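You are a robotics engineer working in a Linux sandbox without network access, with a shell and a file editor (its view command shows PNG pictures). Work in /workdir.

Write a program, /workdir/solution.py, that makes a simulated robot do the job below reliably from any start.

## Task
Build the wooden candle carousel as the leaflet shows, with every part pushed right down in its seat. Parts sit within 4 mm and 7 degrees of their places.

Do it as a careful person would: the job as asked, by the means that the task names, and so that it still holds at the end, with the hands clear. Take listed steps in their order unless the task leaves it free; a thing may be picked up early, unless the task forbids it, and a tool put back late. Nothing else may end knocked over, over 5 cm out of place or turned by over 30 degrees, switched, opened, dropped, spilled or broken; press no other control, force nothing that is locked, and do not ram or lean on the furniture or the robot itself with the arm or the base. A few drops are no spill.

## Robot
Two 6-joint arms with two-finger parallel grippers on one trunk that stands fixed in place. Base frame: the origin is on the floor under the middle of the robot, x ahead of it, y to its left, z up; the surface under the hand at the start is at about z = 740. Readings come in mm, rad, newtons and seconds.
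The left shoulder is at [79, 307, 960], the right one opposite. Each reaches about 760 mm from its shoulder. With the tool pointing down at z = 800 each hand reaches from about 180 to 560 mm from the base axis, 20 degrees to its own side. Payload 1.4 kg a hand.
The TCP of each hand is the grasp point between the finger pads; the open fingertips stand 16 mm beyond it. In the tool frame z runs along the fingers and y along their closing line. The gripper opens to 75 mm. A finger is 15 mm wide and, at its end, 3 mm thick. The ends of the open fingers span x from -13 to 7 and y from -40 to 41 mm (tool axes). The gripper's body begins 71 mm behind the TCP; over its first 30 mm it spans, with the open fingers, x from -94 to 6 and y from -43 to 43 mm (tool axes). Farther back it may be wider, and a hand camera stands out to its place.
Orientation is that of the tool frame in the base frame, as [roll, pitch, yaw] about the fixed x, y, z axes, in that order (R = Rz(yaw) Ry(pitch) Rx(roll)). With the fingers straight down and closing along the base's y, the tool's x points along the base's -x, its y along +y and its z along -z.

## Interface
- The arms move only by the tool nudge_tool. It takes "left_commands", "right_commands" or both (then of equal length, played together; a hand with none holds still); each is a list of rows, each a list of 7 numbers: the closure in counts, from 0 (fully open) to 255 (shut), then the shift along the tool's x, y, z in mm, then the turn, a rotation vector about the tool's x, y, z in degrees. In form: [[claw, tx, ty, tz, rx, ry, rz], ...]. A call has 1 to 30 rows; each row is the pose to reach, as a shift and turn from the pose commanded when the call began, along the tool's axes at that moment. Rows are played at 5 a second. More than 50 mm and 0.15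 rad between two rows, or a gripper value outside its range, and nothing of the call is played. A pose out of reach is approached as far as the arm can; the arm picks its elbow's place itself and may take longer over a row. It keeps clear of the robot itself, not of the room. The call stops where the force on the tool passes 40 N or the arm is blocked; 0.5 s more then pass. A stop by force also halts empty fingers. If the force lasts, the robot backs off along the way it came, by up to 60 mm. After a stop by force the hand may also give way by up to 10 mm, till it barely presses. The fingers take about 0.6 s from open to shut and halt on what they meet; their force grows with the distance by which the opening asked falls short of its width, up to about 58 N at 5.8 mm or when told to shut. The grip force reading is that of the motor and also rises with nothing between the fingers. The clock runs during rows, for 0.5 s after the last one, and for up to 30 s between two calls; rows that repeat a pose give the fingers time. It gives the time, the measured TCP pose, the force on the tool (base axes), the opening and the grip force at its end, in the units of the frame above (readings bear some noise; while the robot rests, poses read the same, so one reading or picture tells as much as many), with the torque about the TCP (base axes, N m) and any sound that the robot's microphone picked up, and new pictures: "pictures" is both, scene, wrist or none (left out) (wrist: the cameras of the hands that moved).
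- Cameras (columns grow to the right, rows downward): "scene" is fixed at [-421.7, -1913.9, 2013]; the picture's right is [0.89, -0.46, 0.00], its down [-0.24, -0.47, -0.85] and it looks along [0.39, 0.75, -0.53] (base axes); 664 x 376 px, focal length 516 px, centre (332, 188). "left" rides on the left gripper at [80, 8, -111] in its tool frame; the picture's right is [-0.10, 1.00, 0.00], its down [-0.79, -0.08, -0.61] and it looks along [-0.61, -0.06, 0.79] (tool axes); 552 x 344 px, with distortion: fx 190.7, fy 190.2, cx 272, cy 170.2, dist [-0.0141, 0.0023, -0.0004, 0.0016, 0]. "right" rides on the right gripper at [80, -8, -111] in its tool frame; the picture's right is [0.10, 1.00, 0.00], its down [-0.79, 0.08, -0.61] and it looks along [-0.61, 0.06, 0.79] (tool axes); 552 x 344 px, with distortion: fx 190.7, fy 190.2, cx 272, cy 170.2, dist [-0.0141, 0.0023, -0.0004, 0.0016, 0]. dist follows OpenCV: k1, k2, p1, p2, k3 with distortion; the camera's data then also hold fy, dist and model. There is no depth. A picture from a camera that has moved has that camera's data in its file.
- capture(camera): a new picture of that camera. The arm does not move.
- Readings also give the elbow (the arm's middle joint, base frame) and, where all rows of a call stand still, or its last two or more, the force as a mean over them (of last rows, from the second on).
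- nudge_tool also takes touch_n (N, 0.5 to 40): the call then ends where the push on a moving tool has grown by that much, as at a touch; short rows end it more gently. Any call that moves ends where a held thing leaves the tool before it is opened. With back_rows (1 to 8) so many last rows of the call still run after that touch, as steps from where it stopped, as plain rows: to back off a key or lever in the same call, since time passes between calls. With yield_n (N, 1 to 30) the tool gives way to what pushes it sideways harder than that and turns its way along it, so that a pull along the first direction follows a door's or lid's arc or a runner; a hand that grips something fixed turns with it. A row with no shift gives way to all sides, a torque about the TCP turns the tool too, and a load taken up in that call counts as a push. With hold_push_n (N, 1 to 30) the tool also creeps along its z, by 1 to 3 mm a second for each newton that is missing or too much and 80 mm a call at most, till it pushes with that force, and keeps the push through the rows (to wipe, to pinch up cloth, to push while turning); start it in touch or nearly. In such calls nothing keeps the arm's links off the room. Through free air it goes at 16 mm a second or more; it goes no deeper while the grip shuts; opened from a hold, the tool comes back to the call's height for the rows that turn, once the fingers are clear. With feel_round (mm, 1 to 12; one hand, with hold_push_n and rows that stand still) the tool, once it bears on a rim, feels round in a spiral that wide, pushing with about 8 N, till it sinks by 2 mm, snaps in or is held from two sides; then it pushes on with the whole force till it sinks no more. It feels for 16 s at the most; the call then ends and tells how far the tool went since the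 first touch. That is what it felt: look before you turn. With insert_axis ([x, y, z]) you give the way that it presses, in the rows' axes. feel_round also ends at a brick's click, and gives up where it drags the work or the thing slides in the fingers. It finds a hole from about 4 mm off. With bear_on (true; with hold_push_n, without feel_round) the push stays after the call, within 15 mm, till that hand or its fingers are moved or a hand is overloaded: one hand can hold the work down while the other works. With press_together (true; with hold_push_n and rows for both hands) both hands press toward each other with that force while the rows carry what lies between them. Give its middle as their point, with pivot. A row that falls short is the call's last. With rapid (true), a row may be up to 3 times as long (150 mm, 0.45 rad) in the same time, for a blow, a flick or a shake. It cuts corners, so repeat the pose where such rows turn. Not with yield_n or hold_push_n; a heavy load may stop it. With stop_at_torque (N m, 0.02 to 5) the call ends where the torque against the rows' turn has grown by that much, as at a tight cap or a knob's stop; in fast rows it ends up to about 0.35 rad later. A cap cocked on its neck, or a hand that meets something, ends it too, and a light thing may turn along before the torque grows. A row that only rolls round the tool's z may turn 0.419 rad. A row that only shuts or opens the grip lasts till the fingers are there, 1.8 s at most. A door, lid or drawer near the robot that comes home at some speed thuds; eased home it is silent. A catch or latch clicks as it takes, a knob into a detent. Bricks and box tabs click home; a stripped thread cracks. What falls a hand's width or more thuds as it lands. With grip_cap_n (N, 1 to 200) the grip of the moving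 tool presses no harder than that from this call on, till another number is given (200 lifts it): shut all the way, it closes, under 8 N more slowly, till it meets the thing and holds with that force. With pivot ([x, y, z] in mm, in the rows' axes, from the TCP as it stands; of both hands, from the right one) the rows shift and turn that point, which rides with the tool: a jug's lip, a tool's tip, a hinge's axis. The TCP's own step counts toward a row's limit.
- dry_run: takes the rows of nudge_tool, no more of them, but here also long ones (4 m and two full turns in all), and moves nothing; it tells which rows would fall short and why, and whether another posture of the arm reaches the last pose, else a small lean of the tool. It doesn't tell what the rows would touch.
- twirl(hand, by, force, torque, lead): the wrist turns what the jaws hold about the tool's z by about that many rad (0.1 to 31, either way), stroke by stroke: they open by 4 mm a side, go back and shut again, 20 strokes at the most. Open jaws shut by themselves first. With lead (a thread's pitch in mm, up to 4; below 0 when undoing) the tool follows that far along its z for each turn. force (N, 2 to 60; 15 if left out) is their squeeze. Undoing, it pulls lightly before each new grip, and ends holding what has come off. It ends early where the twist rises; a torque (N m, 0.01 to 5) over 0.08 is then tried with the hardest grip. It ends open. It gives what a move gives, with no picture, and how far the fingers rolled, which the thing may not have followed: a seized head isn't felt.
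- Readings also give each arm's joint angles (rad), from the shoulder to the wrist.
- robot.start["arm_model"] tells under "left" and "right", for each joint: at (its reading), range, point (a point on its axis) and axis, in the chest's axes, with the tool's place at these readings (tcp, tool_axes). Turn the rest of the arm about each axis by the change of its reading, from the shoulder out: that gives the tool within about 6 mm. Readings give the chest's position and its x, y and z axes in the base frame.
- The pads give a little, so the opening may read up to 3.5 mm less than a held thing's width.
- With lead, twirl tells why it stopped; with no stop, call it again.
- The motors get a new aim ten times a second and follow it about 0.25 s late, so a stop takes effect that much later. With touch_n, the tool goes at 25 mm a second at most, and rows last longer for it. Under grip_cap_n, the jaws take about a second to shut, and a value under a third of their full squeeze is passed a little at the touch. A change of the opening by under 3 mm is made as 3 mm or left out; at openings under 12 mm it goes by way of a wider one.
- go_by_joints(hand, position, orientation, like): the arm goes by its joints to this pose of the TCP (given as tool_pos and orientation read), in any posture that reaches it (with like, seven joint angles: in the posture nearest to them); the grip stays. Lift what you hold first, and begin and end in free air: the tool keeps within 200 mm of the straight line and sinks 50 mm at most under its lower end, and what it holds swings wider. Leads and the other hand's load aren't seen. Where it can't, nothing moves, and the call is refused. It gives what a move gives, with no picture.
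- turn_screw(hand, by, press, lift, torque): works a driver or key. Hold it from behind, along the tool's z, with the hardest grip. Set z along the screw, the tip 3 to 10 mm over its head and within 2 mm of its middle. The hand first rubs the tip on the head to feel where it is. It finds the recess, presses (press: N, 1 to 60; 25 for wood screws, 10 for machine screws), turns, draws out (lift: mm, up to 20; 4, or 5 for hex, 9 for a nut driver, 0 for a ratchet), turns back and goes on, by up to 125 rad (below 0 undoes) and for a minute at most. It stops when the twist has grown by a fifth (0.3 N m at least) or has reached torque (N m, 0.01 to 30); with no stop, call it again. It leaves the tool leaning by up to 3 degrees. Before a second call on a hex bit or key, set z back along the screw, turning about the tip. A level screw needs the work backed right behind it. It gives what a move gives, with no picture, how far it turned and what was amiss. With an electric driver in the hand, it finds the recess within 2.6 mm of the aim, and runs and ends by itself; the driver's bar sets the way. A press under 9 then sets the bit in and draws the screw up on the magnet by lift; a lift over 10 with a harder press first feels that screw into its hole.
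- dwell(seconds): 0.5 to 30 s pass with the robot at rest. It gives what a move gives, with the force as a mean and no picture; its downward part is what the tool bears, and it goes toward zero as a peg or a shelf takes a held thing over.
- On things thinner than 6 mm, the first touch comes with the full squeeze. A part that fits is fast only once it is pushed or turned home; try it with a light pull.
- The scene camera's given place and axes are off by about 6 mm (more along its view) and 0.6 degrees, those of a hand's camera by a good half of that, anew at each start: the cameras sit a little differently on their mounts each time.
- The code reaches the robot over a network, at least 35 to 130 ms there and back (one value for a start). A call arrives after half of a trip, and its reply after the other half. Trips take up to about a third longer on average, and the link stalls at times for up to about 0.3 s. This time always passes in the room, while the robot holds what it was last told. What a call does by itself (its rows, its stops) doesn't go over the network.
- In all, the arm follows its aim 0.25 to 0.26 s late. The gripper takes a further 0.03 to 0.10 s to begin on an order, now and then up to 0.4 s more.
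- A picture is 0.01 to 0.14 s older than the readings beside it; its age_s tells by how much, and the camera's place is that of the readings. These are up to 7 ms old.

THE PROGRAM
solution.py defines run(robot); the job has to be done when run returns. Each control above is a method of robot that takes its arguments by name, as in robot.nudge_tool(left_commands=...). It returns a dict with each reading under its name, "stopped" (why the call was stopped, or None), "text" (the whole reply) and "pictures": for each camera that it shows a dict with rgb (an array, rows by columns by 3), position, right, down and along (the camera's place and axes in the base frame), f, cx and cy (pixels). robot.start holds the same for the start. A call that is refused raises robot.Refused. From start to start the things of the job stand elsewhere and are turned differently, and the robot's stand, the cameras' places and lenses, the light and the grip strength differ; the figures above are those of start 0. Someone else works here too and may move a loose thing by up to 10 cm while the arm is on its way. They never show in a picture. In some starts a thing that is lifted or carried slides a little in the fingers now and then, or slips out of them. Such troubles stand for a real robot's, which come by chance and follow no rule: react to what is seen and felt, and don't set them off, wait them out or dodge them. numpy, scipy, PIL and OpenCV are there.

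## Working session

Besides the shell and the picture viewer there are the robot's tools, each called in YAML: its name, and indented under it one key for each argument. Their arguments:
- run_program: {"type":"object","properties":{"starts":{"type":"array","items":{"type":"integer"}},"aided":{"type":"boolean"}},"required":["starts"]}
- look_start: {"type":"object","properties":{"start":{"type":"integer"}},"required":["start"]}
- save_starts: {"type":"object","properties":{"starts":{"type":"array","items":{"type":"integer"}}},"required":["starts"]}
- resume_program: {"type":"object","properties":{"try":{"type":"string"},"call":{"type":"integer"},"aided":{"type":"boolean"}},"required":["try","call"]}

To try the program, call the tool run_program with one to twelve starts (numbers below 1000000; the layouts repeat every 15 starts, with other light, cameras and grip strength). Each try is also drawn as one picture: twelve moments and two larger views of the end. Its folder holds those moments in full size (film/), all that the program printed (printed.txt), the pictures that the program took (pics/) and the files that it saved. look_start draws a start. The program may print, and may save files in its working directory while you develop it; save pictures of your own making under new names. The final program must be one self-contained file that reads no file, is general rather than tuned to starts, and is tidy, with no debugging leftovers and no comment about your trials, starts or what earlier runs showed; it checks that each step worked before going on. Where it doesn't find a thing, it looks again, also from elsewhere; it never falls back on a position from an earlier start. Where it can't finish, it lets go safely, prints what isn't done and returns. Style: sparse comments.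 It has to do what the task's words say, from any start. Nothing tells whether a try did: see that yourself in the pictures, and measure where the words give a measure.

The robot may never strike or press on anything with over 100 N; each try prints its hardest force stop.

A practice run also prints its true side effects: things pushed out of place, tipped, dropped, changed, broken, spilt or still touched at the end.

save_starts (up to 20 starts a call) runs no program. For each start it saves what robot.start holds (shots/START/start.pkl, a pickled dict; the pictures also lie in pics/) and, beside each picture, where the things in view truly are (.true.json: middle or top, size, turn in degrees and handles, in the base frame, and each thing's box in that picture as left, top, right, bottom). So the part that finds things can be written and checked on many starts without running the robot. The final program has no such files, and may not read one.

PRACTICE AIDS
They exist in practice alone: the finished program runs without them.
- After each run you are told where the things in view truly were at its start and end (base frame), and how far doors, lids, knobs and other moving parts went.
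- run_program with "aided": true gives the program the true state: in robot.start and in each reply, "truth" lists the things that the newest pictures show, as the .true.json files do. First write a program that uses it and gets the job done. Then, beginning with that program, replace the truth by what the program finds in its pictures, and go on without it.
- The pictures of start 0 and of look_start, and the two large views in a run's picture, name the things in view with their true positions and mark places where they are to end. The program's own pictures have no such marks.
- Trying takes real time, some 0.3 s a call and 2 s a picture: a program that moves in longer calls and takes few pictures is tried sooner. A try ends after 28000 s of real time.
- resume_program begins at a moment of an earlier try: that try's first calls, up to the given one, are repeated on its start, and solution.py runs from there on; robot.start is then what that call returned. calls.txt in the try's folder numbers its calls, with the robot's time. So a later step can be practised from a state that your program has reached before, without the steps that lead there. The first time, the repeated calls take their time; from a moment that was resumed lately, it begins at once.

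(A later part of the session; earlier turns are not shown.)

```bash
cd /workdir; cat src/80_job.py
```

```text
# ---------------------------------------------------------------- the job

GOOD, FAIR = 5, 9
PATIENCE = 20


class Job(Fitter):
    """Works through the leaflet."""

    def __init__(self, robot):
        arms = [Arm(robot, side) for side in SIDES]
        arms[0].other, arms[1].other = arms[::-1]
        super().__init__(arms, None)

    def start(self):
        views = survey(self.arms)
        for arm in self.arms:
            arm.cast = colour_cast([view for view in views if view.chain is arm])
        self.world = World(self.arms, calibrate(self.arms, views))
        self.take_stock(views)

    def burdens(self, thing):
        """The loose things that lie on this one."""
        raised = inv(shifted(thing.place, np.outer([5, 12, 20, 30], UP)))
        return [t for t in self.world.things if t is not thing and t.seat is None and t.part not in (BASE, RACK, BOARD)
                and norm(t.middle - thing.middle) < t.part.radius + thing.part.radius + 30
                and thing.part.gap(apply(raised @ t.place, coarse(t.part, 2.5))).min() < 0]

    def any_way_round(self, step):
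        """The part's seats for every turn of the turntable or hub that holds it."""
        base, = self.mounted(BASE)
        if step.holder is BASE:
            seats, cost = self.open_seats(step) if self.free_seats(step) else (step.seats[0] @ step.turns, np.zeros(len(step.turns)))
            return base.place @ seats, cost
        wheel = STEP_OF[step.holder]
        goals = ((base.place @ wheel.seats[0] @ wheel.turns[::2] @ step.seats[0])[:, None] @ step.turns[::2]).reshape(-1, 4, 4)
        return goals, np.zeros(len(goals))

    def best_of(self, things, planner, enough):
        """The cheapest plan for one of the things."""
        best = Plan(), None
        for thing in things:
            best = min(best, (planner(thing), thing), key=lambda b: b[0].cost + (b[1].failures * 1.5 if b[1] else 0))
            if best[0].cost < enough:
                break
        return best

    def direct(self, step, things, goals, cost, ignored=()):
        return self.best_of(things, lambda t: carry_plan(self.rooms([t, *ignored]), t, goals, cost, step), GOOD - 1)

    def indirect(self, step, things, ignored=()):
        goals, cost = self.any_way_round(step)
        riders = self.mounted(step.part) if step.holder is not BASE else []
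        return self.best_of(things, lambda t: fetch_plan(self.rooms([t, *ignored]), self.rooms([t, *ignored, *riders]), t, goals, cost), 12)

    def fetch(self, plan, thing):
        thing.failures += 0.5
        self.take(plan, thing)
        self.set_down(plan.arm, thing, plan)

    def clear_away(self, things):
        for thing in things:
            plan, _ = self.indirect(STEP_OF[thing.part], [thing])
            if plan.arm:
                return self.fetch(plan, thing) or True

    def advance(self, step):
        """Does the next thing that brings a part of this step nearer to its seat."""
        world, (holder,) = self.world, self.mounted(step.holder)
        loose = [t for t in world.all(step.part) if t.seat is None]
        if not loose:
            return self.search_table()
        for thing in loose:
            if self.seat_of(thing, step, step.depth - 2.5) is not None:
                plan = carry_plan(self.rooms([thing]), thing, thing.place[None], 0)
                if plan.arm:
                    self.take(plan, thing, 0)
                    return self.seat(plan.arm, thing, step)
        free = sorted((t for t in loose if not self.burdens(t)), key=lambda t: t.failures + t.middle[0] / 500)
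        if not free and self.clear_away(self.burdens(loose[0])):
            return
        free = free or loose
        seats, cost = self.open_seats(step)
        plan, thing = self.direct(step, free, holder.place @ seats, cost)
        #D note("direct", show(plan, thing))
        riders = self.mounted(step.part) if step.holder is not BASE else []
        if plan.cost > GOOD and step.holder is not BASE:
            spun, _ = self.direct(step, free, *self.any_way_round(step), riders)
            #D note("spun", show(spun, _))
            if spun.cost < min(plan.cost - 2, FAIR):
                bearing = [np.arctan2(*(inv(holder.place) @ T)[1::-1, 3]) for T in [spun.goal, *holder.place @ seats]]
                angle = min(wrap(bearing[0] - np.array(bearing[1:])), key=abs)
                if abs(angle) > 0.15:
                    return self.spin(holder, holder if step.holder is HUB else self.mounted(SPINDLE)[0], angle)
        if plan.cost > FAIR + 4 * (thing.failures if thing else 0):
            detour, other = self.indirect(step, free)
            #D note("fetch", show(detour, other))
            if detour.arm and detour.cost < plan.cost + 8:
                return self.fetch(detour, other)
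        if plan.arm:
            thing.failures += 1
            self.take(plan, thing)
            return self.seat(plan.arm, thing, step)
        self.make_room(step, free)

    def make_room(self, step, things):
        """Where no grasp suits: looks closer, drags one of the things nearer or clears a neighbour away."""
        for thing in things:
            if not thing.studied:
                return self.study(thing)
        for thing in things:
            cost, *plan = self.drag_plan(thing)
            if cost < np.inf:
                return self.drag(thing, *plan)
        others = [t for t in self.world.things if t.seat is None and t.part in STEP_OF and t is not things[0]]
        others = sorted(others, key=lambda t: norm(t.middle - things[0].middle))[:4]
        if not self.clear_away([t for t in others if self.indirect(step, things[:1], [t])[0].arm] or others[:2]):
            raise Trouble("no grasp")

    def recover(self, step, trouble):
        """Gets both arms clear, and deals with what a hand holds or has lost."""
        for arm in self.arms:
            arm.sync()
        for arm in self.arms:
            thing = self.held(arm)
            if thing is None:
                self.get_clear(arm)
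            elif self.has_lost(arm) or self.see([arm.view()], [thing]).get(thing, 1) < 0.15 and arm.opening < 2.5:
                self.world.put(thing, shifted(thing.place, UP * (TABLE + 10 - thing.middle[2])), ON_TABLE)
                self.get_clear(arm)
                self.look_for(thing, [], reach=220, fallen=True)
            elif isinstance(trouble, Unfit) or thing.retries > 2 or not step or thing.part is not step.part or not self.mounted(BASE):
                thing.retries = 0
                self.get_clear(arm)
                self.set_down(arm, thing)
            else:
                thing.retries += 1
                self.seat(arm, thing, step)

    def next_step(self, given_up):
        """The first step that isn't done and can be."""
        for step in STEPS:
            if step not in given_up and self.free_seats(step):
                if any(s.part in (step.holder, *step.guides) and s.part is not step.part for s in given_up):
                    given_up.append(step)
                else:
                    return step

    def inspect(self):
        """Looks from two sides whether all that was seated is still there."""
        for base in self.mounted(BASE):
            for arm in self.arms:
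                T = self.viewpoint(arm, base.middle + UP * 90, 0, TABLE + 200)
                if T is not None:
                    self.travel(arm, T)
                    self.check(arm, base.middle)

    def build(self):
        given_up, effort, trouble, settled = [], collections.Counter(), None, False
        while True:
            step = self.next_step(given_up)
            stage = step, step and len(self.free_seats(step))
            effort[stage] += 1
            if effort[stage] > PATIENCE:
                if step is None:
                    return
                given_up.append(step)
                continue
            try:
                if trouble or any(map(self.held, self.arms)):
                    last, trouble = trouble, None
                    self.recover(step, last)
                elif step is None:
                    return self.inspect()
                elif not self.mounted(BASE):
                    self.search_table()
                elif step.part is SPINDLE and effort[stage] < 8 and not settled:
                    self.draw_near(*self.mounted(BASE))
                    settled = True
                else:
                    self.advance(step)
            except (Trouble, Stopped) as error:
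                #D note("TROUBLE", repr(error))
                trouble = error
            #D self.checkpoint()

    def finish(self):
        """Takes the hands clear and tells what isn't done."""
        for arm in self.arms * 2:
            with contextlib.suppress(Trouble, Stopped):
                self.get_clear(arm)
                self.park(arm)
        missing = [f"{step.part.name} ({len(self.free_seats(step))})" for step in STEPS if self.free_seats(step)]
        print("Not done: " + ", ".join(missing) if missing else "The carousel is built.")


def run(robot):
    job = Job(robot)
    job.start()
    job.build()
    job.finish()
```

```bash
cd /workdir; grep -v "## ck" runs/033_start5/log.txt | cut -c1-190 | head -230
```

```text
  81.3 base right c6.5 w18 at [ 0.  4. 39.] tilt 22->22 from [ 566. -131.  739.] to [ 326. -128.  739.] [1.8] [7.7 1.5]
  81.3 grasp base right c6.5 w18 at [ 0.  4. 39.] tilt 22->22 from [ 566. -131.  739.] to [ 326. -128.  739.]
 116.6     see#1 29 base 0.65
 118.4     see#2 30 base 0.61
 126.1   at grasp [ 0.7 -0.2 -0.8  0.2  0.1 -0. ]
 128.4   width 17.6 of 17.8
 141.0     see#3 31 base 0.57
 141.0 direct left c2.1 w8 at [ -1.  -1. 130.] tilt 23->22 from [469. 115. 743.] to [ 324. -133.  744.]
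 141.0 grasp spindle left c2.1 w8 at [ -1.  -1. 130.] tilt 23->22 from [469. 115. 743.] to [ 324. -133.  744.]
 153.6     see#4 32 rack 0.69 turn 0.58 spin 0.73 pill 0.55 pill 0.57
 155.4     see#5 33 rack 0.73 turn 0.57 spin 0.80 pill 0.56 pill 0.60 cand 0.71 cand 0.64
 169.0   at grasp [-0.1 -0.2  0.4 -0.2 -1.  -0.1]
 171.4   width 6.7 of 7.8
 173.0     see#6 34 spin* 0.76
 173.0   in hand [ 0.8  1.   1.1  0.6 -0.4 -0.3] 6.7
 173.0 seat spindle [ 324.5 -132.5  743.7] 0.0
 177.4     see#7 35 base 0.74 spin* 0.72
 179.2     see#8 36 base 0.67 spin* 0.74
 180.9     see#9 37 base 0.65 spin* 0.75
 191.1    touch [-1.6 -0.8  1.3] [0.2 0.7 0.2] Fz 1.2 w 6.7
 192.6    slid [-0.3  3.  -0.3] [ 0.1 -0.   0.2] Fz 3.7 w 6.7
 195.0    inside [  0.    1.8 -11.9] [ 4.7 -6.9  0.2] Fz 3.3 w 6.7
 197.4    pressed [ 0.3 -1.5  0.3] [-0.2  0.2  0. ] Fz 10.3 w 6.7
 198.5     see#10 38 base 0.61 spin* 0.70
 198.5    eased [-0.7 -0.3  0.9] [0.  0.4 0.1] Fz 0.3 w 6.7
 202.5     see#11 39 base 0.68 spin 0.73
 202.5   released [-1.5  2.3  1.2] [-0.1  0.2  0. ]
 202.5 direct right c4.1 w24 at [-9. -3. 30.] tilt 57->57 from [588. 110. 740.] to [ 324. -134.  783.]
 202.5 grasp turntable right c4.1 w24 at [-9. -3. 30.] tilt 57->57 from [588. 110. 740.] to [ 324. -134.  783.]
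 202.5 NOWAY 24 left [ 318. -122.  905.  284.  514. 1035.] f [ 8.2 30. ] b [30. 30.] l [148.  232.1] h None slack [36.4 26.8]
 218.2     see#12 40 rack 0.82 turn 0.63 pill 0.49 pill 0.48
 220.0     see#13 41 rack 0.68 turn 0.61 pill 0.53 pill 0.42
 235.7   at grasp [-0.2 -0.8 -0.3  0.5 -0.1  0.6]
 238.0   width 21.2 of 23.8
 239.6     see#14 42 turn* 0.62
 239.6   in hand [-1.2  0.9  0.5  0.6  0.  -4.8] 21.2
 239.6 seat turntable [ 324.4 -134.   782.9] 1.5
 245.1     see#15 43 turn* 0.59 spin 0.73
 246.8     see#16 44 turn* 0.63 spin 0.80
 248.1     see#17 45 turn* 0.64 spin 0.79
 252.2    over [0. 0. 2.] [-0.3  0.8  0.1] Fz -1.3 w 21.2
 253.7    sunk [-1.2  1.2 -9.3] [-1.1  3.1  0.1] Fz 0.0 w 21.2
 259.5    pressed [ 0.9 -1.4  1.1] [ 0.3 -0.8 -0.1] Fz 7.4 w 21.2
 260.4     see#18 46 turn* 0.59 spin 0.65
 260.4    eased [ 0.7 -0.4  1.5] [-0.1 -0.2  0.1] Fz 1.7 w 21.2
 264.5     see#19 47 spin 0.82 turn 0.63
 264.5   released [0.5 0.2 2. ] [-0.3  0.5  0.6]
 264.5 direct left c1.7 w15 at [-4. -1. 47.] tilt 52->53 from [432. 304. 740.] to [ 347. -108.  784.]
 264.5 grasp tree left c1.7 w15 at [-4. -1. 47.] tilt 52->53 from [432. 304. 740.] to [ 347. -108.  784.]
 276.0     see#20 48 rack 0.75 tree 0.72 tree 0.70 pill 0.55 cand 0.68
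 277.7     see#21 49 rack 0.68 tree 0.60 tree 0.79 pill 0.46 cand 0.52
 284.6   at grasp [ 0.6 -0.3  1.   0.1 -0.3  0.3]
 287.5   width 17.6 of 15.4
 289.1     see#22 50 tree* 0.64
 289.1   in hand [-0.1  0.3  1.3 -0.3 -0.6  0.8] 17.6
 289.1 seat tree [ 291.3 -128.3  785.2] 0.2
 295.6     see#23 51 base 0.59 tree* 0.70 spin 0.65 turn 0.54
 297.4     see#24 52 tree* 0.67 spin 0.64 turn 0.57
 299.1     see#25 53 tree* 0.66 spin 0.72 turn 0.48
 301.6    touch [ 0.7 -0.5 -0. ] [-0.1 -0.1 -0.2] Fz 2.4 w 17.6
 303.2    slid [-4.1 -1.  -3.7] [0.8 0.7 0.4] Fz 1.3 w 17.6
 305.6    inside [ -3.9   0.3 -10.8] [-3.6  8.9  0.4] Fz 3.0 w 17.5
 306.9    pressed [-3.3  0.6 -3.5] [0.5 0.2 0.2] Fz 8.7 w 17.5
 308.1     see#26 54 tree* 0.73 turn 0.42
 308.1    eased [-8.9  6.1  0.5] [  0.1   3.3 -13.7] Fz 0.7 w 17.5
 312.1     see#27 55 spin 0.65 turn 0.44 tree 0.71
 312.1   released [-0.3 -1.5 -0.2] [3.1 1.4 4.8]
 312.1 direct left c0.9 w21 at [-4.  1. 33.] tilt 45->46 from [495. 309. 740.] to [ 350. -113.  784.]
 312.1 grasp tree left c0.9 w21 at [-4.  1. 33.] tilt 45->46 from [495. 309. 740.] to [ 350. -113.  784.]
 321.4     see#28 56 rack 0.52 tree 0.65 tree 0.73 pill 0.55 cand 0.75 cand 0.76
 323.1     see#29 57 rack 0.44 tree 0.63 tree 0.75 pill 0.62 cand 0.72 cand 0.79
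 328.5   at grasp [ 0.2  0.   0.3 -0.4 -0.4 -0.3]
 331.5   width 22.9 of 21.2
 333.2     see#30 58 tree* 0.72
 333.2   in hand [ 2.2 -0.6  0.4 -0.8 -1.1 -0.4] 22.9
 333.2 seat tree [ 350.4 -112.8  784.5] 0.7
 339.0     see#31 59 base 0.66 tree* 0.67 spin 0.69 turn 0.49 tree 0.74
 341.0     see#32 60 tree* 0.62 turn 0.54 tree 0.80
 342.6     see#33 61 tree* 0.66 turn 0.49 tree 0.80
 352.8    touch [ 0.2  1.2 -1.4] [ 0.2  0.  -0. ] Fz 0.4 w 22.9
 354.4    slid [-1.7  0.8 -6.3] [ 0.7 -0.  -0.1] Fz -0.3 w 22.8
 356.8    inside [ 0.  -0.  -8.9] [-2.  -8.7 -0.1] Fz 5.3 w 22.8
 358.1    pressed [-0.2 -1.6 -0.8] [-0.3  0.7 -0. ] Fz 6.6 w 22.8
 359.1     see#34 62 tree* 0.62 turn 0.36 tree 0.75
 359.1    eased [0.9 0.8 0.4] [ 0.5 -2.7 -2.6] Fz 1.0 w 22.8
 363.3     see#35 63 spin 0.73 turn 0.39 tree 0.73 tree 0.73
 363.3   released [ 2.  -2.1  0.3] [ 0.1 -1.9 -4.9]
 363.3 direct none
 363.3 spun left c0.6 w21 at [-4. -0. 32.] tilt 52->52 from [559. 315. 739.] to [ 325. -101.  784.]
 363.3 grasp spindle right c0.1 w8 at [ -0.  -1. 151.] tilt 7->4 from [ 324. -135.  745.] to [ 324. -135.  745.]
 383.5     see#36 64 base 0.82 spin 0.57 turn 0.77 tree 0.54 tree 0.66
 388.6     see#37 65 base 0.80 spin 0.70 turn 0.74 tree 0.66 tree 0.57
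 393.7   at grasp [ 0.  -0.4  1.  -0.1 -0.1 -0.1]
 396.7   width 6.8 of 7.8
 404.5     see#38 66 spin 0.51 turn 0.76 tree 0.68 tree 0.54
 404.5   spun 74 [-0.4  0.4  0.   2.8 -0.6 71.3]
 404.5 direct left c2.4 w15 at [-7. -2. 50.] tilt 52->54 from [559. 315. 739.] to [ 358. -134.  785.]
 404.5 grasp tree left c2.4 w15 at [-7. -2. 50.] tilt 52->54 from [559. 315. 739.] to [ 358. -134.  785.]
 419.1     see#39 67 tree 0.76
 420.7     see#40 68 tree 0.76
 431.2   at grasp [-0.5 -0.2 -0.1  0.6  0.   0.3]
 434.0   width 18.2 of 15.4
 435.6     see#41 69 tree* 0.69
 435.6   in hand [-0.8 -0.4 -0.8  1.7  0.6 -0.3] 18.2
 435.6 seat tree [ 358.  -134.3  785.4] 0.7
 444.4     see#42 70 base 0.66 tree* 0.61 spin 0.71 turn 0.57 tree 0.81 tree 0.71
 446.4     see#43 71 tree* 0.65 spin 0.63 turn 0.52 tree 0.83 tree 0.57
 448.2     see#44 72 tree* 0.69 spin 0.64 turn 0.51 tree 0.80 tree 0.54
 458.6    touch [-0.4  0.4  0.7] [ 0.3 -0.1  0.1] Fz 0.5 w 18.2
 460.1    slid [-2.   1.7 -4.2] [ 0.6  0.  -0.2] Fz 1.0 w 18.2
 463.0    inside [-0.3  1.9 -9.8] [-2.9 -8.8  0. ] Fz 4.8 w 18.1
 464.4    pressed [-0.2  0.5 -1.9] [-0.6  0.1 -0.1] Fz 7.0 w 18.1
 465.6     see#45 73 tree* 0.59 spin 0.61 turn 0.46 tree 0.77 tree 0.55
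 465.6    eased [-0.5  0.2  0.6] [-0.1 -3.2 -0.7] Fz 1.1 w 18.1
 469.9     see#46 74 turn 0.46 tree 0.80 tree 0.76 tree 0.56
 469.9   released [0.2 0.6 0.4] [ 1.  -2.1 -0.8]
 469.9 direct left c0.8 w17 at [-0. -1. 62.] tilt 53->52 from [463.  63. 750.] to [325. -57. 746.]
 469.9 grasp pillar left c0.8 w17 at [-0. -1. 62.] tilt 53->52 from [463.  63. 750.] to [325. -57. 746.]
 481.4     see#47 75 rack 0.72 pill 0.35 pill 0.55 cand 0.80 cand 0.76
 483.2     see#48 76 rack 0.65 pill 0.43 pill 0.55 cand 0.83 cand 0.80
 493.3   at grasp [-0.3 -0.3 -0.1  0.1 -0.1 -0. ]
 495.6   width 16.7 of 17.3
 497.2     see#49 77 pill* 0.36
 497.2   in hand [-0.  -0.4  0.4 -1.7  0.2 -0.1] 16.7
 497.2 seat pillar [324.9 -57.1 746.2] 0.0
 500.1     see#50 78 base 0.55 pill* 0.38 spin 0.74 turn 0.29 cand 0.76 tree 0.46 tree 0.68 tree 0.75
 502.7     see#51 79 base 0.51 pill* 0.49
 504.2     see#52 80 base 0.55 pill* 0.46
 514.3    touch [1.1 1.1 1.3] [ 0.8 -0.1  0.8] Fz 3.2 w 16.7
 515.9    slid [0.9 0.9 0.6] [-0.4  0.3 -0.2] Fz 3.3 w 16.7
 518.3    inside [3.4 0.3 0.8] [ 3.4 -7.2 -0.3] Fz 11.7 w 16.7
 521.8     see#53 81 base 0.55 pill* 0.48
 524.2    touch [ 1.1 -0.1  1.6] [ 0.3 -0.1 -0.4] Fz 2.0 w 16.7
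 525.8    slid [0.9 0.1 1. ] [-0.5  0.  -0.1] Fz 1.5 w 16.7
 528.2    inside [ 3.8 -1.2  1. ] [ 3.2 -7.2 -0.4] Fz 10.9 w 16.6
 531.7     see#54 82 base 0.57 pill* 0.47
 536.0    touch [ 1.7 -0.5  2.1] [-0.4 -0.4 -0. ] Fz 2.1 w 16.6
 537.5    slid [ 2.  -0.1  1.7] [-0.7  0.  -0.6] Fz 4.6 w 16.6
 539.9    inside [ 4.1 -1.3  1.2] [ 3.2 -7.  -0.5] Fz 10.3 w 16.6
 543.6     see#55 83 base 0.53 pill* 0.48
 548.0    touch [ 1.2 -0.   1.8] [ 0.6 -0.2 -0.6] Fz 2.6 w 16.6
 549.5    slid [ 0.9 -0.3  1.2] [-0.7  0.3 -0.7] Fz 4.3 w 16.6
 551.9    inside [ 5.5 -1.1  1.4] [ 3.  -7.1 -0.7] Fz 9.8 w 16.6
 555.4     see#56 84 base 0.53 pill* 0.48
 565.5    touch [ 1.1 -0.9  2.1] [-0.1 -0.5  0.6] Fz 3.1 w 16.6
 567.1    slid [ 0.9 -1.4  1.8] [-0.6  0.5 -0.4] Fz 3.4 w 16.6
 569.5    inside [ 4.4 -3.   1.3] [ 3.  -6.8 -0.7] Fz 10.3 w 16.6
 573.0     see#57 85 base 0.56 pill* 0.46
 578.2    touch [2.9 0.7 2.9] [ 0.2  0.3 -0.6] Fz 2.5 w 16.6
 579.8    slid [2.7 0.6 2.6] [-0.9 -0.1 -0.5] Fz 3.8 w 16.6
 582.2    inside [ 5.8 -0.2  1.8] [ 3.  -7.5 -0.3] Fz 8.5 w 16.6
 585.7     see#58 86 base 0.53 pill* 0.48
 593.0    touch [ 1.9 -0.1  2.8] [-1.1 -1.1 -0.1] Fz 2.1 w 16.7
 594.6    slid [2.2 0.2 2.5] [-0.7  0.  -0.5] Fz 4.1 w 16.7
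 596.9    inside [ 5.3 -0.9  1.8] [ 3.  -7.2 -0.3] Fz 8.2 w 16.7
 600.4     see#59 87 base 0.54 pill* 0.49
 604.8    touch [1.7 0.6 2.3] [0.7 0.5 0.2] Fz 2.7 w 16.7
 606.3    slid [1.2 0.3 1.5] [-0.8  0.1 -0.4] Fz 3.5 w 16.7
 608.7    inside [ 0.   1.4 -8.9] [ 4.2 -6.6 -0.2] Fz 5.5 w 16.7
 610.5    pressed [-2.  -2.1  1.7] [-0.6  0.3 -0.2] Fz 17.6 w 16.7
 611.6     see#60 88 base 0.56 pill* 0.50
 611.6    eased [-1.9  0.4  2.4] [-0.7 -0.1  0.2] Fz 2.8 w 16.7
 614.3    pressed [-0.4 -2.6  1.4] [-0.7  0.7 -0.1] Fz 12.3 w 16.7
 615.7     see#61 89 base 0.55 pill* 0.48
 615.7    eased [-1.7  0.   2.8] [0.5 1.4 0.8] Fz 0.6 w 16.7
 618.8    pressed [-0.2 -1.6  1.4] [-0.4  0.5  0.2] Fz 13.5 w 16.6
 620.2     see#62 90 base 0.54 pill* 0.44
 620.2    eased [-0.5  0.3  2.6] [1.  1.4 0.3] Fz 1.0 w 16.7
 624.2     see#63 91 base 0.55 pill 0.57
 624.2   released [ 0.8 -0.3  1.6] [1.6 1.1 0.2]
 624.2 direct right c1.2 w17 at [ 1. -1. 62.] tilt 49->52 from [473. 166. 751.] to [ 323. -213.  746.]
 624.2 grasp pillar right c1.2 w17 at [ 1. -1. 62.] tilt 49->52 from [473. 166. 751.] to [ 323. -213.  746.]
 642.4     see#64 92 rack 0.77 pill 0.60 cand 0.73 cand 0.72
 644.2     see#65 93 rack 0.76 pill 0.53 cand 0.73 cand 0.72
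 651.0   at grasp [ 0.6 -0.3 -0.3 -0.1 -0.2  0.3]
 653.3   width 16.7 of 17.3
 654.9     see#66 94 pill* 0.48
 654.9   in hand [-0.1 -0.1 -2.   1.2  2.4  0.3] 16.7
 654.9 seat pillar [ 323.  -212.8  745.9] 0.4
 661.1     see#67 95 base 0.68 pill* 0.45 spin 0.70 pill 0.56 turn 0.44 tree 0.49 tree 0.76 tree 0.75
 663.7     see#68 96 base 0.59 pill* 0.51
 665.2     see#69 97 base 0.63 pill* 0.50
 668.6    touch [ 0.5 -1.8  1.2] [-0.2  0.1  0.1] Fz 2.0 w 16.7
 670.2    slid [ 1.2 -2.3  1. ] [ 1.   0.4 -0.1] Fz 5.9 w 16.7
 672.6    inside [ 7.2 -2.8  1.4] [-3.  -8.2  0.2] Fz 12.5 w 16.7
 676.1     see#70 98 base 0.62 pill* 0.50
 686.2    touch [ 1.3 -1.4  2.1] [-4.3  2.3  0.1] Fz 2.0 w 16.7
 687.8    slid [ 1.7 -1.5  1.2] [ 1.   0.4 -0. ] Fz 4.7 w 16.7
 690.2    inside [ 7.5 -2.   1.4] [-2.9 -8.3  1. ] Fz 10.6 w 16.7
 693.7     see#71 99 base 0.62 pill* 0.49
 696.1    touch [ 2.2 -0.7  2.1] [-5.2  1.2  3.2] Fz 1.4 w 16.6
 697.7    slid [ 2.6 -0.5  1.5] [1.  0.  0.8] Fz 3.7 w 16.6
 700.0    inside [ 6.4 -1.1  1. ] [-3.1 -8.8  1.2] Fz 9.7 w 16.7
 703.6     see#72 100 base 0.59 pill* 0.50
 707.1    touch [ 0.3 -1.9  0.2] [-1.9  0.7  0.5] Fz 0.8 w 16.7
 708.7    slid [-0.4 -2.4 -4.3] [-0.5  0.5 -0.1] Fz -0.8 w 16.7
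 711.1    inside [ -1.3  -2.1 -10.2] [-5.4 -6.7  0.1] Fz 2.6 w 16.6
 712.6    pressed [0.1 0.4 1.4] [ 0.7 -0.6  0.3] Fz 13.7 w 16.7
 713.9     see#73 101 base 0.63 pill* 0.48
 713.9    eased [0.2 0.  2.7] [ 1.1 -1.   0.5] Fz 1.5 w 16.7
 716.6    pressed [2.  0.7 3. ] [ 0.8 -0.8  0.5] Fz 13.6 w 16.6
 717.7     see#74 102 base 0.63 pill* 0.44
 717.7    eased [1.3 0.  3.1] [ 0.8 -0.7  0.4] Fz 0.7 w 16.6
 720.4    pressed [2.5 0.1 3. ] [ 0.6 -1.1  0.8] Fz 12.7 w 16.7
 721.6     see#75 103 base 0.64 pill* 0.43
 721.6    eased [ 2.3 -0.4  3.4] [ 0.8 -1.3  0.8] Fz 2.0 w 16.7
 725.8     see#76 104 base 0.68 pill 0.44
 725.8   released [1.8 2.  2.2] [ 0.9 -0.8  0.8]
 725.8 direct left c1.2 w14 at [-0. -1. 54.] tilt 22->23 from [398.  17. 743.] to [383. -89. 760.]
 725.8 grasp candle left c1.2 w14 at [-0. -1. 54.] tilt 22->23 from [398.  17. 743.] to [383. -89. 760.]
 746.3     see#77 105 rack 0.74 base 0.57 spin 0.71 pill 0.53 cand 0.62 cand 0.74
 748.3     see#78 106 rack 0.73 base 0.46 pill 0.49 cand 0.66 cand 0.77
 753.8   at grasp [-0.1  0.7  0.2  0.2  0.  -0.1]
 756.8   width 13.0 of 13.7
 758.4     see#79 107 cand* 0.73
 758.4   in hand [-0.2 -0.  -1.4 -0.6  0.3  0. ] 13.0
 758.4 seat candle [382.6 -86.7 761.4] 0.2
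 761.0     see#80 108 rack 0.85 base 0.68 cand* 0.67 spin 0.79 pill 0.50 pill 0.56 turn 0.47 cand 0.70 tree 0.65 tree 0.75 tree 0.80
 763.4     see#81 109 base 0.57 cand* 0.75
 764.9     see#82 110 base 0.55 cand* 0.62
 769.1    touch [1.8 0.6 1.4] [ 0.   0.1 -0.2] Fz 1.4 w 13.0
 770.7    slid [-4.1  0.9 -5.1] [ 0.6  0.4 -0.2] Fz 0.9 w 13.0
 773.0    inside [-6.7  2.4 -6.1] [ 7.3 -5.9 -0. ] Fz 7.7 w 13.0
 774.6    pressed [-6.8 -1.3  3.4] [ 0.6  1.2 -0.1] Fz 13.6 w 13.0
 775.8     see#83 111 base 0.51 cand* 0.66
 775.8    eased [-5.2  0.   2. ] [3.2 3.8 5.9] Fz 0.7 w 13.0
 779.6     see#84 112 base 0.56 cand 0.06
 779.6   released [-3.5  3.8  1.9] [3.2 3.8 6. ]
 779.6     see#85 113 rack 0.79 base 0.57 cand 0.08 spin 0.71 pill 0.48 pill 0.54 turn 0.50 cand 0.72 tree 0.74 tree 0.75
 779.6 look for candle [382.1 -86.  797. ]
```

```bash
cd /workdir; cat dev/ck.py dev/ss.py dev/sh.py dev/ed.py; ls runs/033_start5 | grep -v -E '^(v|s|ck)[0-9]' ; du -sh runs; df -h . | tail -1
```

```text
# load(ckfile) -> Job with restored state and no robot
import sys,os,pickle; sys.path.insert(0,'/workdir/dev'); from build import source
open('/tmp/dev_src.py','w').write(source(True)); exec(compile(source(True),'/tmp/dev_src.py','exec')); RESUME=None; LOGNAME='/dev/stdout'
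exec(compile(open('/workdir/dev/trace.py').read(),'/workdir/dev/trace.py','exec'))
class Fake:
    class Refused(Exception): pass
def load(f):
    global JOB
    Fake.start=pickle.load(open(os.path.dirname(f)+'/start.pkl','rb')); JOB=Job(Fake()); D=pickle.load(open(f,'rb')); v=None
    if isinstance(D,tuple):
        D,side,pic=D[:3]
        if D['clutter'] is None: D['clutter']=pickle.load(open(os.path.dirname(f)+'/ck001.pkl','rb'))['clutter']; D['P']=D['P'].astype(float)
    restore(JOB,D)
    if os.path.basename(f)[0]=='v':
        a=JOB.arms[SIDES.index(side)]; pic['rgb']=cv2.imdecode(pic['rgb'],1); JOB.v=View(pic,a,a.q,a.play,a.opening); JOB.a=a
    return JOB
def topmap(job,s=1.0):
    w=job.world; im=np.zeros((int(620*s),int(1400*s),3),np.uint8)+40; px=lambda P:(np.c_[700-P[:,1],800-P[:,0]]*s).round().astype(np.int32)
    for P in w.clutter[np.argsort(w.clutter[:,2])]: cv2.circle(im,tuple(px(P[None])[0]),1,tuple(map(int,cv2.applyColorMap(np.uint8([[min(P[2]-740,255)]]),cv2.COLORMAP_JET)[0,0])),-1)
    for t in w.things:
        for h in t.part.hulls: cv2.polylines(im,[cv2.convexHull(px(apply(t.place,h)))],True,(255,255,255) if t.seat is None else (0,255,0),1)
    return im
if __name__=='__main__' and len(sys.argv)>1 and sys.argv[0].endswith('ck.py'):
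    ims=[topmap(load(f),.6) for f in sys.argv[1:]]; ims+=[ims[0]*0]*(len(ims)%2)
    cv2.imwrite('/workdir/v/a.png',np.vstack([np.hstack(ims[i:i+2]) for i in range(0,len(ims),2)]))
# ss.py run height cols n1 n2 ..: sheet of overlays, cropped round the marks -> v/a.png
import sys,cv2,numpy as np,glob
run=glob.glob('/workdir/runs/'+sys.argv[1].replace(':','_start'))[0]; H,cols=int(sys.argv[2]),int(sys.argv[3]); ims=[]
for n in sys.argv[4:]:
    im=cv2.imread(f'{run}/s{int(n.rstrip("f")):04d}.jpg')
    if not n.endswith('f'): im=im[150:688,230:880]
    s=H/im.shape[0]; im=cv2.resize(im,None,fx=s,fy=s,interpolation=cv2.INTER_AREA if s<1 else cv2.INTER_CUBIC); cv2.putText(im,n,(3,16),0,.6,(0,255,255),1); ims.append(np.pad(im,((0,2),(0,2),(0,0))))
R=[np.hstack(ims[i:i+cols]) for i in range(0,len(ims),cols)]; W=max(r.shape[1] for r in R)
cv2.imwrite('/workdir/v/a.png',np.vstack([np.pad(r,((0,0),(0,W-r.shape[1]),(0,0))) for r in R]))
import sys,cv2,numpy as np,glob
# sh.py height cols files: sheet of pictures of any size -> v/a.png
H,cols=int(sys.argv[1]),int(sys.argv[2]); ims=[]
for f in sys.argv[3:]:
    im=cv2.imread(f)
    if '/pics/' in f and 'scene' not in f: im=im[::-1,::-1]
    s=H/im.shape[0] if im.shape[1]<1.8*im.shape[0] else 1.8*H/im.shape[1]; im=cv2.resize(im,None,fx=s,fy=s,interpolation=cv2.INTER_CUBIC if s>1 else cv2.INTER_AREA); im=np.pad(im,((0,H+3-im.shape[0]),(0,3),(0,0)))
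    cv2.putText(im,f.split('/')[-1][:-4],(3,14),0,.5,(0,0,255),1); ims.append(im)
R=[np.hstack(ims[i:i+cols]) for i in range(0,len(ims),cols)]; W=max(r.shape[1] for r in R)
cv2.imwrite('/workdir/v/a.png',np.vstack([np.pad(r,((0,0),(0,W-r.shape[1]),(0,0))) for r in R]))
def sub(f,a,b,n=1):
    import glob
    f=glob.glob('/workdir/src/'+f+'*')[0]; s=open(f).read(); assert s.count(a)>=1,(f,a); assert n==0 or s.count(a)==n,(f,a,s.count(a)); open(f,'w').write(s.replace(a,b))
def cut(f,a,b,new):
    import glob
    f=glob.glob('/workdir/src/'+f+'*')[0]; s=open(f).read(); assert s.count(a)==1,(f,a,s.count(a)); i=s.index(a); j=s.index(b,i+len(a)) if b else len(s); open(f,'w').write(s[:i]+new+s[j:])
calls.txt
film
film.png
log.txt
noway1.pkl
pics
printed.txt
solution.py
start.pkl
2.0G	runs
/dev/vda        252G  3.7G   78G   5% /
```

```bash
cd /workdir; grep -v "## ck" runs/033_start5/log.txt | cut -c1-170 | sed -n '231,260p'; echo =======; grep -v "## ck" runs/033_start1/log.txt | cut -c1-150 | grep -v -E "see#.*(rack)" | head -150
```

```text
 779.6 Traceback (most recent call last):
  File "solution.py", line 2835, in run
    try: _run(robot)
         ~~~~^^^^^^^
  File "solution.py", line 2747, in run
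    job.build()
    ~~~~~~~~~^^
  File "solution.py", line 2728, in build
    self.advance(step)
    ~~~~~~~~~~~~^^^^^^
  File "solution.py", line 2650, in advance
    return self.seat(plan.arm, thing, step)
           ~~~~~~~~~^^^^^^^^^^^^^^^^^^^^^^^
  File "solution.py", line 2516, in seat
    self.release(arm, thing, step, seat)
    ~~~~~~~~~~~~^^^^^^^^^^^^^^^^^^^^^^^^
  File "solution.py", line 2530, in release
    self.check(arm, thing.middle, thing)
    ~~~~~~~~~~^^^^^^^^^^^^^^^^^^^^^^^^^^
  File "solution.py", line 2006, in check
    gone |= self.look_for(thing, list(views), [t for t in lost if t.holder is None])
            ~~~~~~~~~~~~~^^^^^^^^^^^^^^^^^^^^^^^^^^^^^^^^^^^^^^^^^^^^^^^^^^^^^^^^^^^
  File "solution.py", line 2053, in look_for
    for T, score in find(relief, part, 1, known, centre, reach):
                    ~~~~^^^^^^^^^^^^^^^^^^^^^^^^^^^^^^^^^^^^^^^
  File "solution.py", line 1793, in find
    guesses = relief.guesses(part, stances(part, stage == "usual"), centre, reach, wanted)
  File "solution.py", line 1727, in guesses
    places, scores = (np.concatenate(c) for c in zip(*(self.candidates(part, rest, centre, reach) for rest in rests)))
                                                 ~~~^^^^^^^^^^^^^^^^^^^^^^^^^^^^^^^^^^^^^^^^^^^^^^^^^^^^^^^^^^^^^^^^^
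=======
  85.0 base right c3.5 w18 at [ 0. -0. 40.] tilt 0->0 from [ 442. -125.  740.] to [ 333. -111.  740.] [1.] [2.8 0. ]
  85.0 grasp base right c3.5 w18 at [ 0. -0. 40.] tilt 0->0 from [ 442. -125.  740.] to [ 333. -111.  740.]
 120.3     see#1 29 base 0.73
 122.3     see#2 30 base 0.62
 137.4   at grasp [-0.3 -0.3 -0.7 -0.3 -0.5 -0.2]
 139.8   width 17.0 of 17.8
 150.0     see#3 31 base 0.63
 150.0 direct left c2.0 w8 at [ -1.  -1. 130.] tilt 24->23 from [458. 154. 743.] to [ 341. -112.  744.]
 150.0 grasp spindle left c2.0 w8 at [ -1.  -1. 130.] tilt 24->23 from [458. 154. 743.] to [ 341. -112.  744.]
 179.2   at grasp [-0.4  0.1  1.1 -0.1 -0.9  0. ]
 181.8   width 6.7 of 7.5
 183.4     see#6 34 spin* 0.71
 183.4   in hand [-0.   0.4  0.2  0.5 -0.4  0.2] 6.7
 183.4 seat spindle [ 340.9 -111.4  744.3] 0.0
 188.2     see#7 35 base 0.79 spin* 0.68
 190.2     see#8 36 base 0.71 spin* 0.69
 191.9     see#9 37 base 0.68 spin* 0.70
 194.6    touch [ 0.3  0.1 -0.4] [0.  0.4 0.2] Fz 0.2 w 6.7
 196.2    slid [-0.5  2.2 -6.8] [ 0.3  0.  -0.1] Fz 1.0 w 6.7
 198.7    inside [ -0.9   1.1 -15. ] [ 5.5 -6.3 -0.4] Fz 3.9 w 6.7
 200.9    pressed [-0.8 -1.5  1.2] [-0.1  0.3 -0.2] Fz 8.1 w 6.7
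 201.9     see#10 38 base 0.67 spin* 0.72
 201.9    eased [-0.8  0.2  1.9] [-0.2  0.2  0. ] Fz 0.4 w 6.7
 206.1     see#11 39 base 0.72 spin 0.71
 206.1   released [-0.6  0.9  1.1] [-0.1 -0.  -0. ]
 206.1 direct right c3.8 w24 at [-7.  7. 30.] tilt 57->57 from [595.  75. 739.] to [ 342. -112.  783.]
 206.1 grasp turntable right c3.8 w24 at [-7.  7. 30.] tilt 57->57 from [595.  75. 739.] to [ 342. -112.  783.]
 236.8   at grasp [ 0.4  0.3  0.  -0.1  0.2 -0.1]
 239.2   width 22.8 of 23.8
 240.8     see#14 42 turn* 0.58
 240.8   in hand [ 1.3 -1.5  1.5 -0.6  0.3 -0.6] 22.8
 240.8 seat turntable [ 342.4 -111.6  783.2] 1.8
 245.8     see#15 43 turn* 0.52 spin 0.75
 247.7     see#16 44 turn* 0.51 spin 0.84
 249.3     see#17 45 turn* 0.51 spin 0.85
 251.7    over [ 0.2 -0.3  1.8] [-0.1  0.7  0.1] Fz -0.0 w 22.8
 253.4    sunk [-1.1 -0.1 -9. ] [-0.9  2.5 -0. ] Fz 0.6 w 22.8
 259.2    pressed [1.1 1.2 0.3] [ 0.2 -0.4  0.1] Fz 0.6 w 22.8
 260.3     see#18 46 turn* 0.53 spin 0.79
 260.3    eased [1.3 0.3 0.9] [-0.1 -0.3  0.1] Fz -0.6 w 22.8
 264.6     see#19 47 spin 0.71 turn 0.61
 264.6   released [-0.3  0.   1.3] [0.1 0.2 0.4]
 264.6 direct right c0.7 w21 at [-2. -4. 32.] tilt 52->52 from [302. 153. 740.] to [ 315. -133.  785.]
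 264.6 grasp tree right c0.7 w21 at [-2. -4. 32.] tilt 52->52 from [302. 153. 740.] to [ 315. -133.  785.]
 295.1   at grasp [-0.   1.8  1.4  0.9 -0.9 -0.3]
 298.1   width 22.3 of 21.2
 299.7     see#22 50 tree* 0.60
 299.7   in hand [ 0.5  0.3  1.8 -0.  -0.8 -1.1] 22.3
 299.7 seat tree [ 315.2 -132.9  784.9] 0.2
 305.7     see#23 51 base 0.70 tree* 0.63 spin 0.76 turn 0.64
 308.5     see#24 52 tree* 0.61 turn 0.62
 310.2     see#25 53 tree* 0.57 turn 0.59
 314.7    touch [-0.5  2.  -0.8] [-0.5  0.5  0.2] Fz -0.4 w 22.3
 316.3    slid [-0.9  6.1 -3.1] [-0.5  0.9  0.4] Fz -4.9 w 22.3
 318.9    inside [-1.4  5.  -9.3] [ 4.9  8.8 -0.1] Fz -7.5 w 22.3
 321.4    pressed [-2.1  2.1 -3.4] [-0.6  0.5  0.4] Fz 1.6 w 22.3
 322.4     see#26 54 tree* 0.47 turn 0.43
 322.4    eased [-26.3 -17.7  -4.5] [ 1.8 -2.  44.4] Fz -0.4 w 22.3
 326.8     see#27 55 spin 0.77 turn 0.59 tree 0.64
 326.8   released [  0.8 -26.3  -2.5] [ 3.7 -2.2 33. ]
 326.8     see#28 56 base 0.56 tree 0.69 spin 0.69 turn 0.63
 326.8 TROUBLE Trouble("it doesn't sit right")
 329.6 direct left c0.8 w21 at [-2.  4. 32.] tilt 52->55 from [313.  45. 740.] to [363. -69. 784.]
 329.6 grasp tree left c0.8 w21 at [-2.  4. 32.] tilt 52->55 from [313.  45. 740.] to [363. -69. 784.]
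 355.7   at grasp [ 0.6 -1.1  1.2  0.1  0.  -0.3]
 358.7   width 22.3 of 21.2
 360.3     see#31 59 tree* 0.65
 360.3   in hand [ 0.7 -0.8  0.9  1.  -0.5  0.3] 22.3
 360.3 seat tree [362.2 -68.2 783.6] 0.2
 362.6     see#32 60 base 0.55 tree 0.82 tree* 0.78 spin 0.66 turn 0.43
 365.5     see#33 61 tree* 0.71 spin 0.62 turn 0.44
 368.1     see#34 62 tree* 0.72 turn 0.43
 372.9    touch [-0.3 -0.8 -3. ] [-0.4  0.5 -8.5] Fz 0.2 w 22.3
 374.8    slid [-2.4 -0.  -7.4] [ 0.5  0.4 -0.2] Fz -0.9 w 22.3
 377.2    inside [ -1.2  -1.7 -10.7] [ 4.6 -8.  -0.3] Fz 3.2 w 22.3
 378.6    pressed [-2.1 -3.3 -3.6] [ 0.1  0.7 -0.2] Fz 4.8 w 22.3
 379.9     see#35 63 tree* 0.66 turn 0.43
 379.9    eased [1.8 1.  0.4] [ 4.  -1.4 -7.1] Fz 0.2 w 22.3
 384.3     see#36 64 spin 0.82 turn 0.33 tree 0.87
 384.3   released [-1.3 -0.3  1.1] [ 3.1  0.3 -2.5]
 384.3 grasp tree left c0.7 w15 at [-2.  4. 46.] tilt 67->67 from [ 314. -130.  784.] to [ 314. -130.  784.]
 389.5     see#37 65 base 0.49 tree 0.68 spin 0.69 turn 0.50 tree 0.80
 391.6     see#38 66 base 0.43 tree 0.77 spin 0.81 turn 0.33 tree 0.79
 403.6   at grasp [-0.5  0.5 -1.2  0.2  0.  -0.1]
 406.4   width 18.0 of 15.4
 406.4     see#39 67 tree* 0.62
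 406.4   in hand [ 0.9 -0.2 -0.8 -0.7  2.3  1.2] 18.0
 406.4 seat tree [ 314.2 -132.9  784. ] engaged
 408.5    pressed [-1.  -0.6 -3.1] [ 0.3 -0.  -0.6] Fz 5.5 w 18.0
 409.7     see#40 68 tree* 0.63 spin 0.82 turn 0.30 tree 0.63
 409.7    eased [-8.9 -3.6  1.1] [ -2.9   0.  -14.1] Fz 0.8 w 18.0
 414.4     see#41 69 spin 0.77 turn 0.39 tree 0.77 tree 0.75
 414.4   released [-5.8  5.4  0.3] [ -0.1   0.7 -12.7]
 414.4     see#42 70 base 0.52 tree 0.79 spin 0.78 turn 0.41 tree 0.77
 414.4 TROUBLE Trouble("it doesn't sit right")
 417.6 direct left c3.0 w15 at [-3.  5. 51.] tilt 45->44 from [316. 229. 740.] to [ 375. -120.  785.]
 417.6 grasp tree left c3.0 w15 at [-3.  5. 51.] tilt 45->44 from [316. 229. 740.] to [ 375. -120.  785.]
 440.1   at grasp [ 0.8 -0.3  1.  -0.5 -0.5 -0.2]
 443.4   width 17.0 of 15.4
 445.0     see#45 73 tree* 0.74
 445.0   in hand [ 0.6 -0.6  1.  -0.5 -0.9  0.4] 17.0
 445.0 seat tree [ 375.3 -120.3  784.7] 0.7
 450.9     see#46 74 base 0.72 tree 0.58 tree* 0.76 spin 0.76 turn 0.66 tree 0.84
 453.1     see#47 75 tree* 0.85 spin 0.51 turn 0.54 tree 0.78
 455.5     see#48 76 tree* 0.83 spin 0.57 turn 0.53 tree 0.80
 468.2    touch [ 0.3  0.1 -0.7] [-0.2  1.  -1.2] Fz 0.0 w 17.0
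 470.0    slid [-5.4 -5.1 -7.3] [ 1.2 -0.   0.5] Fz 1.6 w 16.8
 473.0    inside [-1.4 -4.9 -7.4] [ 6.6  7.3 -0.9] Fz 2.0 w 16.8
 474.4    pressed [ 3.6 -4.8 -1.3] [ 0.4 -0.1 -1.6] Fz 5.2 w 17.0
 475.4     see#49 77 tree* 0.76 spin 0.44 turn 0.22 tree 0.38
 475.4    eased [-16.8 -10.5  -3.9] [ 1.7 -1.8 24.9] Fz 0.1 w 16.8
 480.3     see#50 78 spin 0.67 turn 0.20
 480.3   released [ 0.  19.6 -4.2] [ 2.4 -1.2 24.5]
 480.3     see#51 79 base 0.28 tree 0.78 spin 0.39 turn 0.53 tree 0.75
 480.3 TROUBLE Trouble("it doesn't sit right")
 483.9 direct left c1.9 w15 at [ 0.  4. 52.] tilt 30->26 from [ 314. -134.  783.] to [ 364. -137.  787.]
 483.9 grasp tree left c1.9 w15 at [ 0.  4. 52.] tilt 30->26 from [ 314. -134.  783.] to [ 364. -137.  787.]
 490.4     see#52 80 base 0.49 tree 0.34 tree 0.66 spin 0.05 turn 0.51 tree 0.84
 490.4 look for spindle [ 303.8 -158.8  827.1]
 501.1     see#53 81 base 0.69 spin 0.05
 504.8     see#54 82 base 0.73 spin 0.29
 521.7     see#55 83 base 0.66 spin 0.09
 521.7 TROUBLE Trouble('a thing had to be looked for')
 529.8 direct right c1.2 w21 at [ 1. -2. 34.] tilt 23->25 from [ 366. -122.  784.] to [ 366. -129.  787.]
 529.8 grasp tree right c1.2 w21 at [ 1. -2. 34.] tilt 23->25 from [ 366. -122.  784.] to [ 366. -129.  787.]
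 546.5     see#56 84 base 0.74 tree 0.56 tree 0.79 spin 0.24 turn 0.56 tree 0.66
 548.8     see#57 85 base 0.68 tree 0.56 tree 0.81 spin 0.34 turn 0.60 tree 0.66
 548.8 TROUBLE Trouble("the grasp doesn't suit")
 552.9 direct right c3.2 w21 at [-2. -8. 33.] tilt 68->68 from [ 323. -159.  782.] to [ 317. -159.  785.]
 552.9 grasp tree right c3.2 w21 at [-2. -8. 33.] tilt 68->68 from [ 323. -159.  782.] to [ 317. -159.  785.]
 563.8     see#58 86 base 0.39 tree 0.35 spin 0.14 turn 0.13
 563.8 look for turntable [ 327.3 -127.7  804.1]
 569.9     see#59 87 base 0.45 turn 0.07
 574.9     see#60 88 base 0.52 turn 0.15
 596.2     see#61 89 base 0.44 turn 0.06
 596.2   forgotten
 596.2 TROUBLE Trouble('a thing had to be looked for')
1295.0 direct none
1295.0 fetch none
1332.3     see#62 241 turn 0.15
1332.3 look for turntable [305.9 -88.3 783.1]
1344.3     see#63 242 turn 0.20
1356.9     see#64 243 turn 0.28
1380.5     see#65 244 turn 0.44
1380.5 direct none
1380.5 fetch none
1380.5 grasp candle left c0.7 w14 at [-1. -1. 55.] tilt 15->15 from [407.  44. 742.] to [316.  56. 740.]
1428.5   at grasp [-0.1  0.4  0.3  0.1  0.6  0. ]
1431.4   width 13.0 of 13.7
1433.0     see#68 247 cand* 0.71
```

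```bash
cd /workdir; python3 dev/ss.py 033:5 400 3 51 52 57 59 70 72 81 82 83
```

```text
(no output)
```

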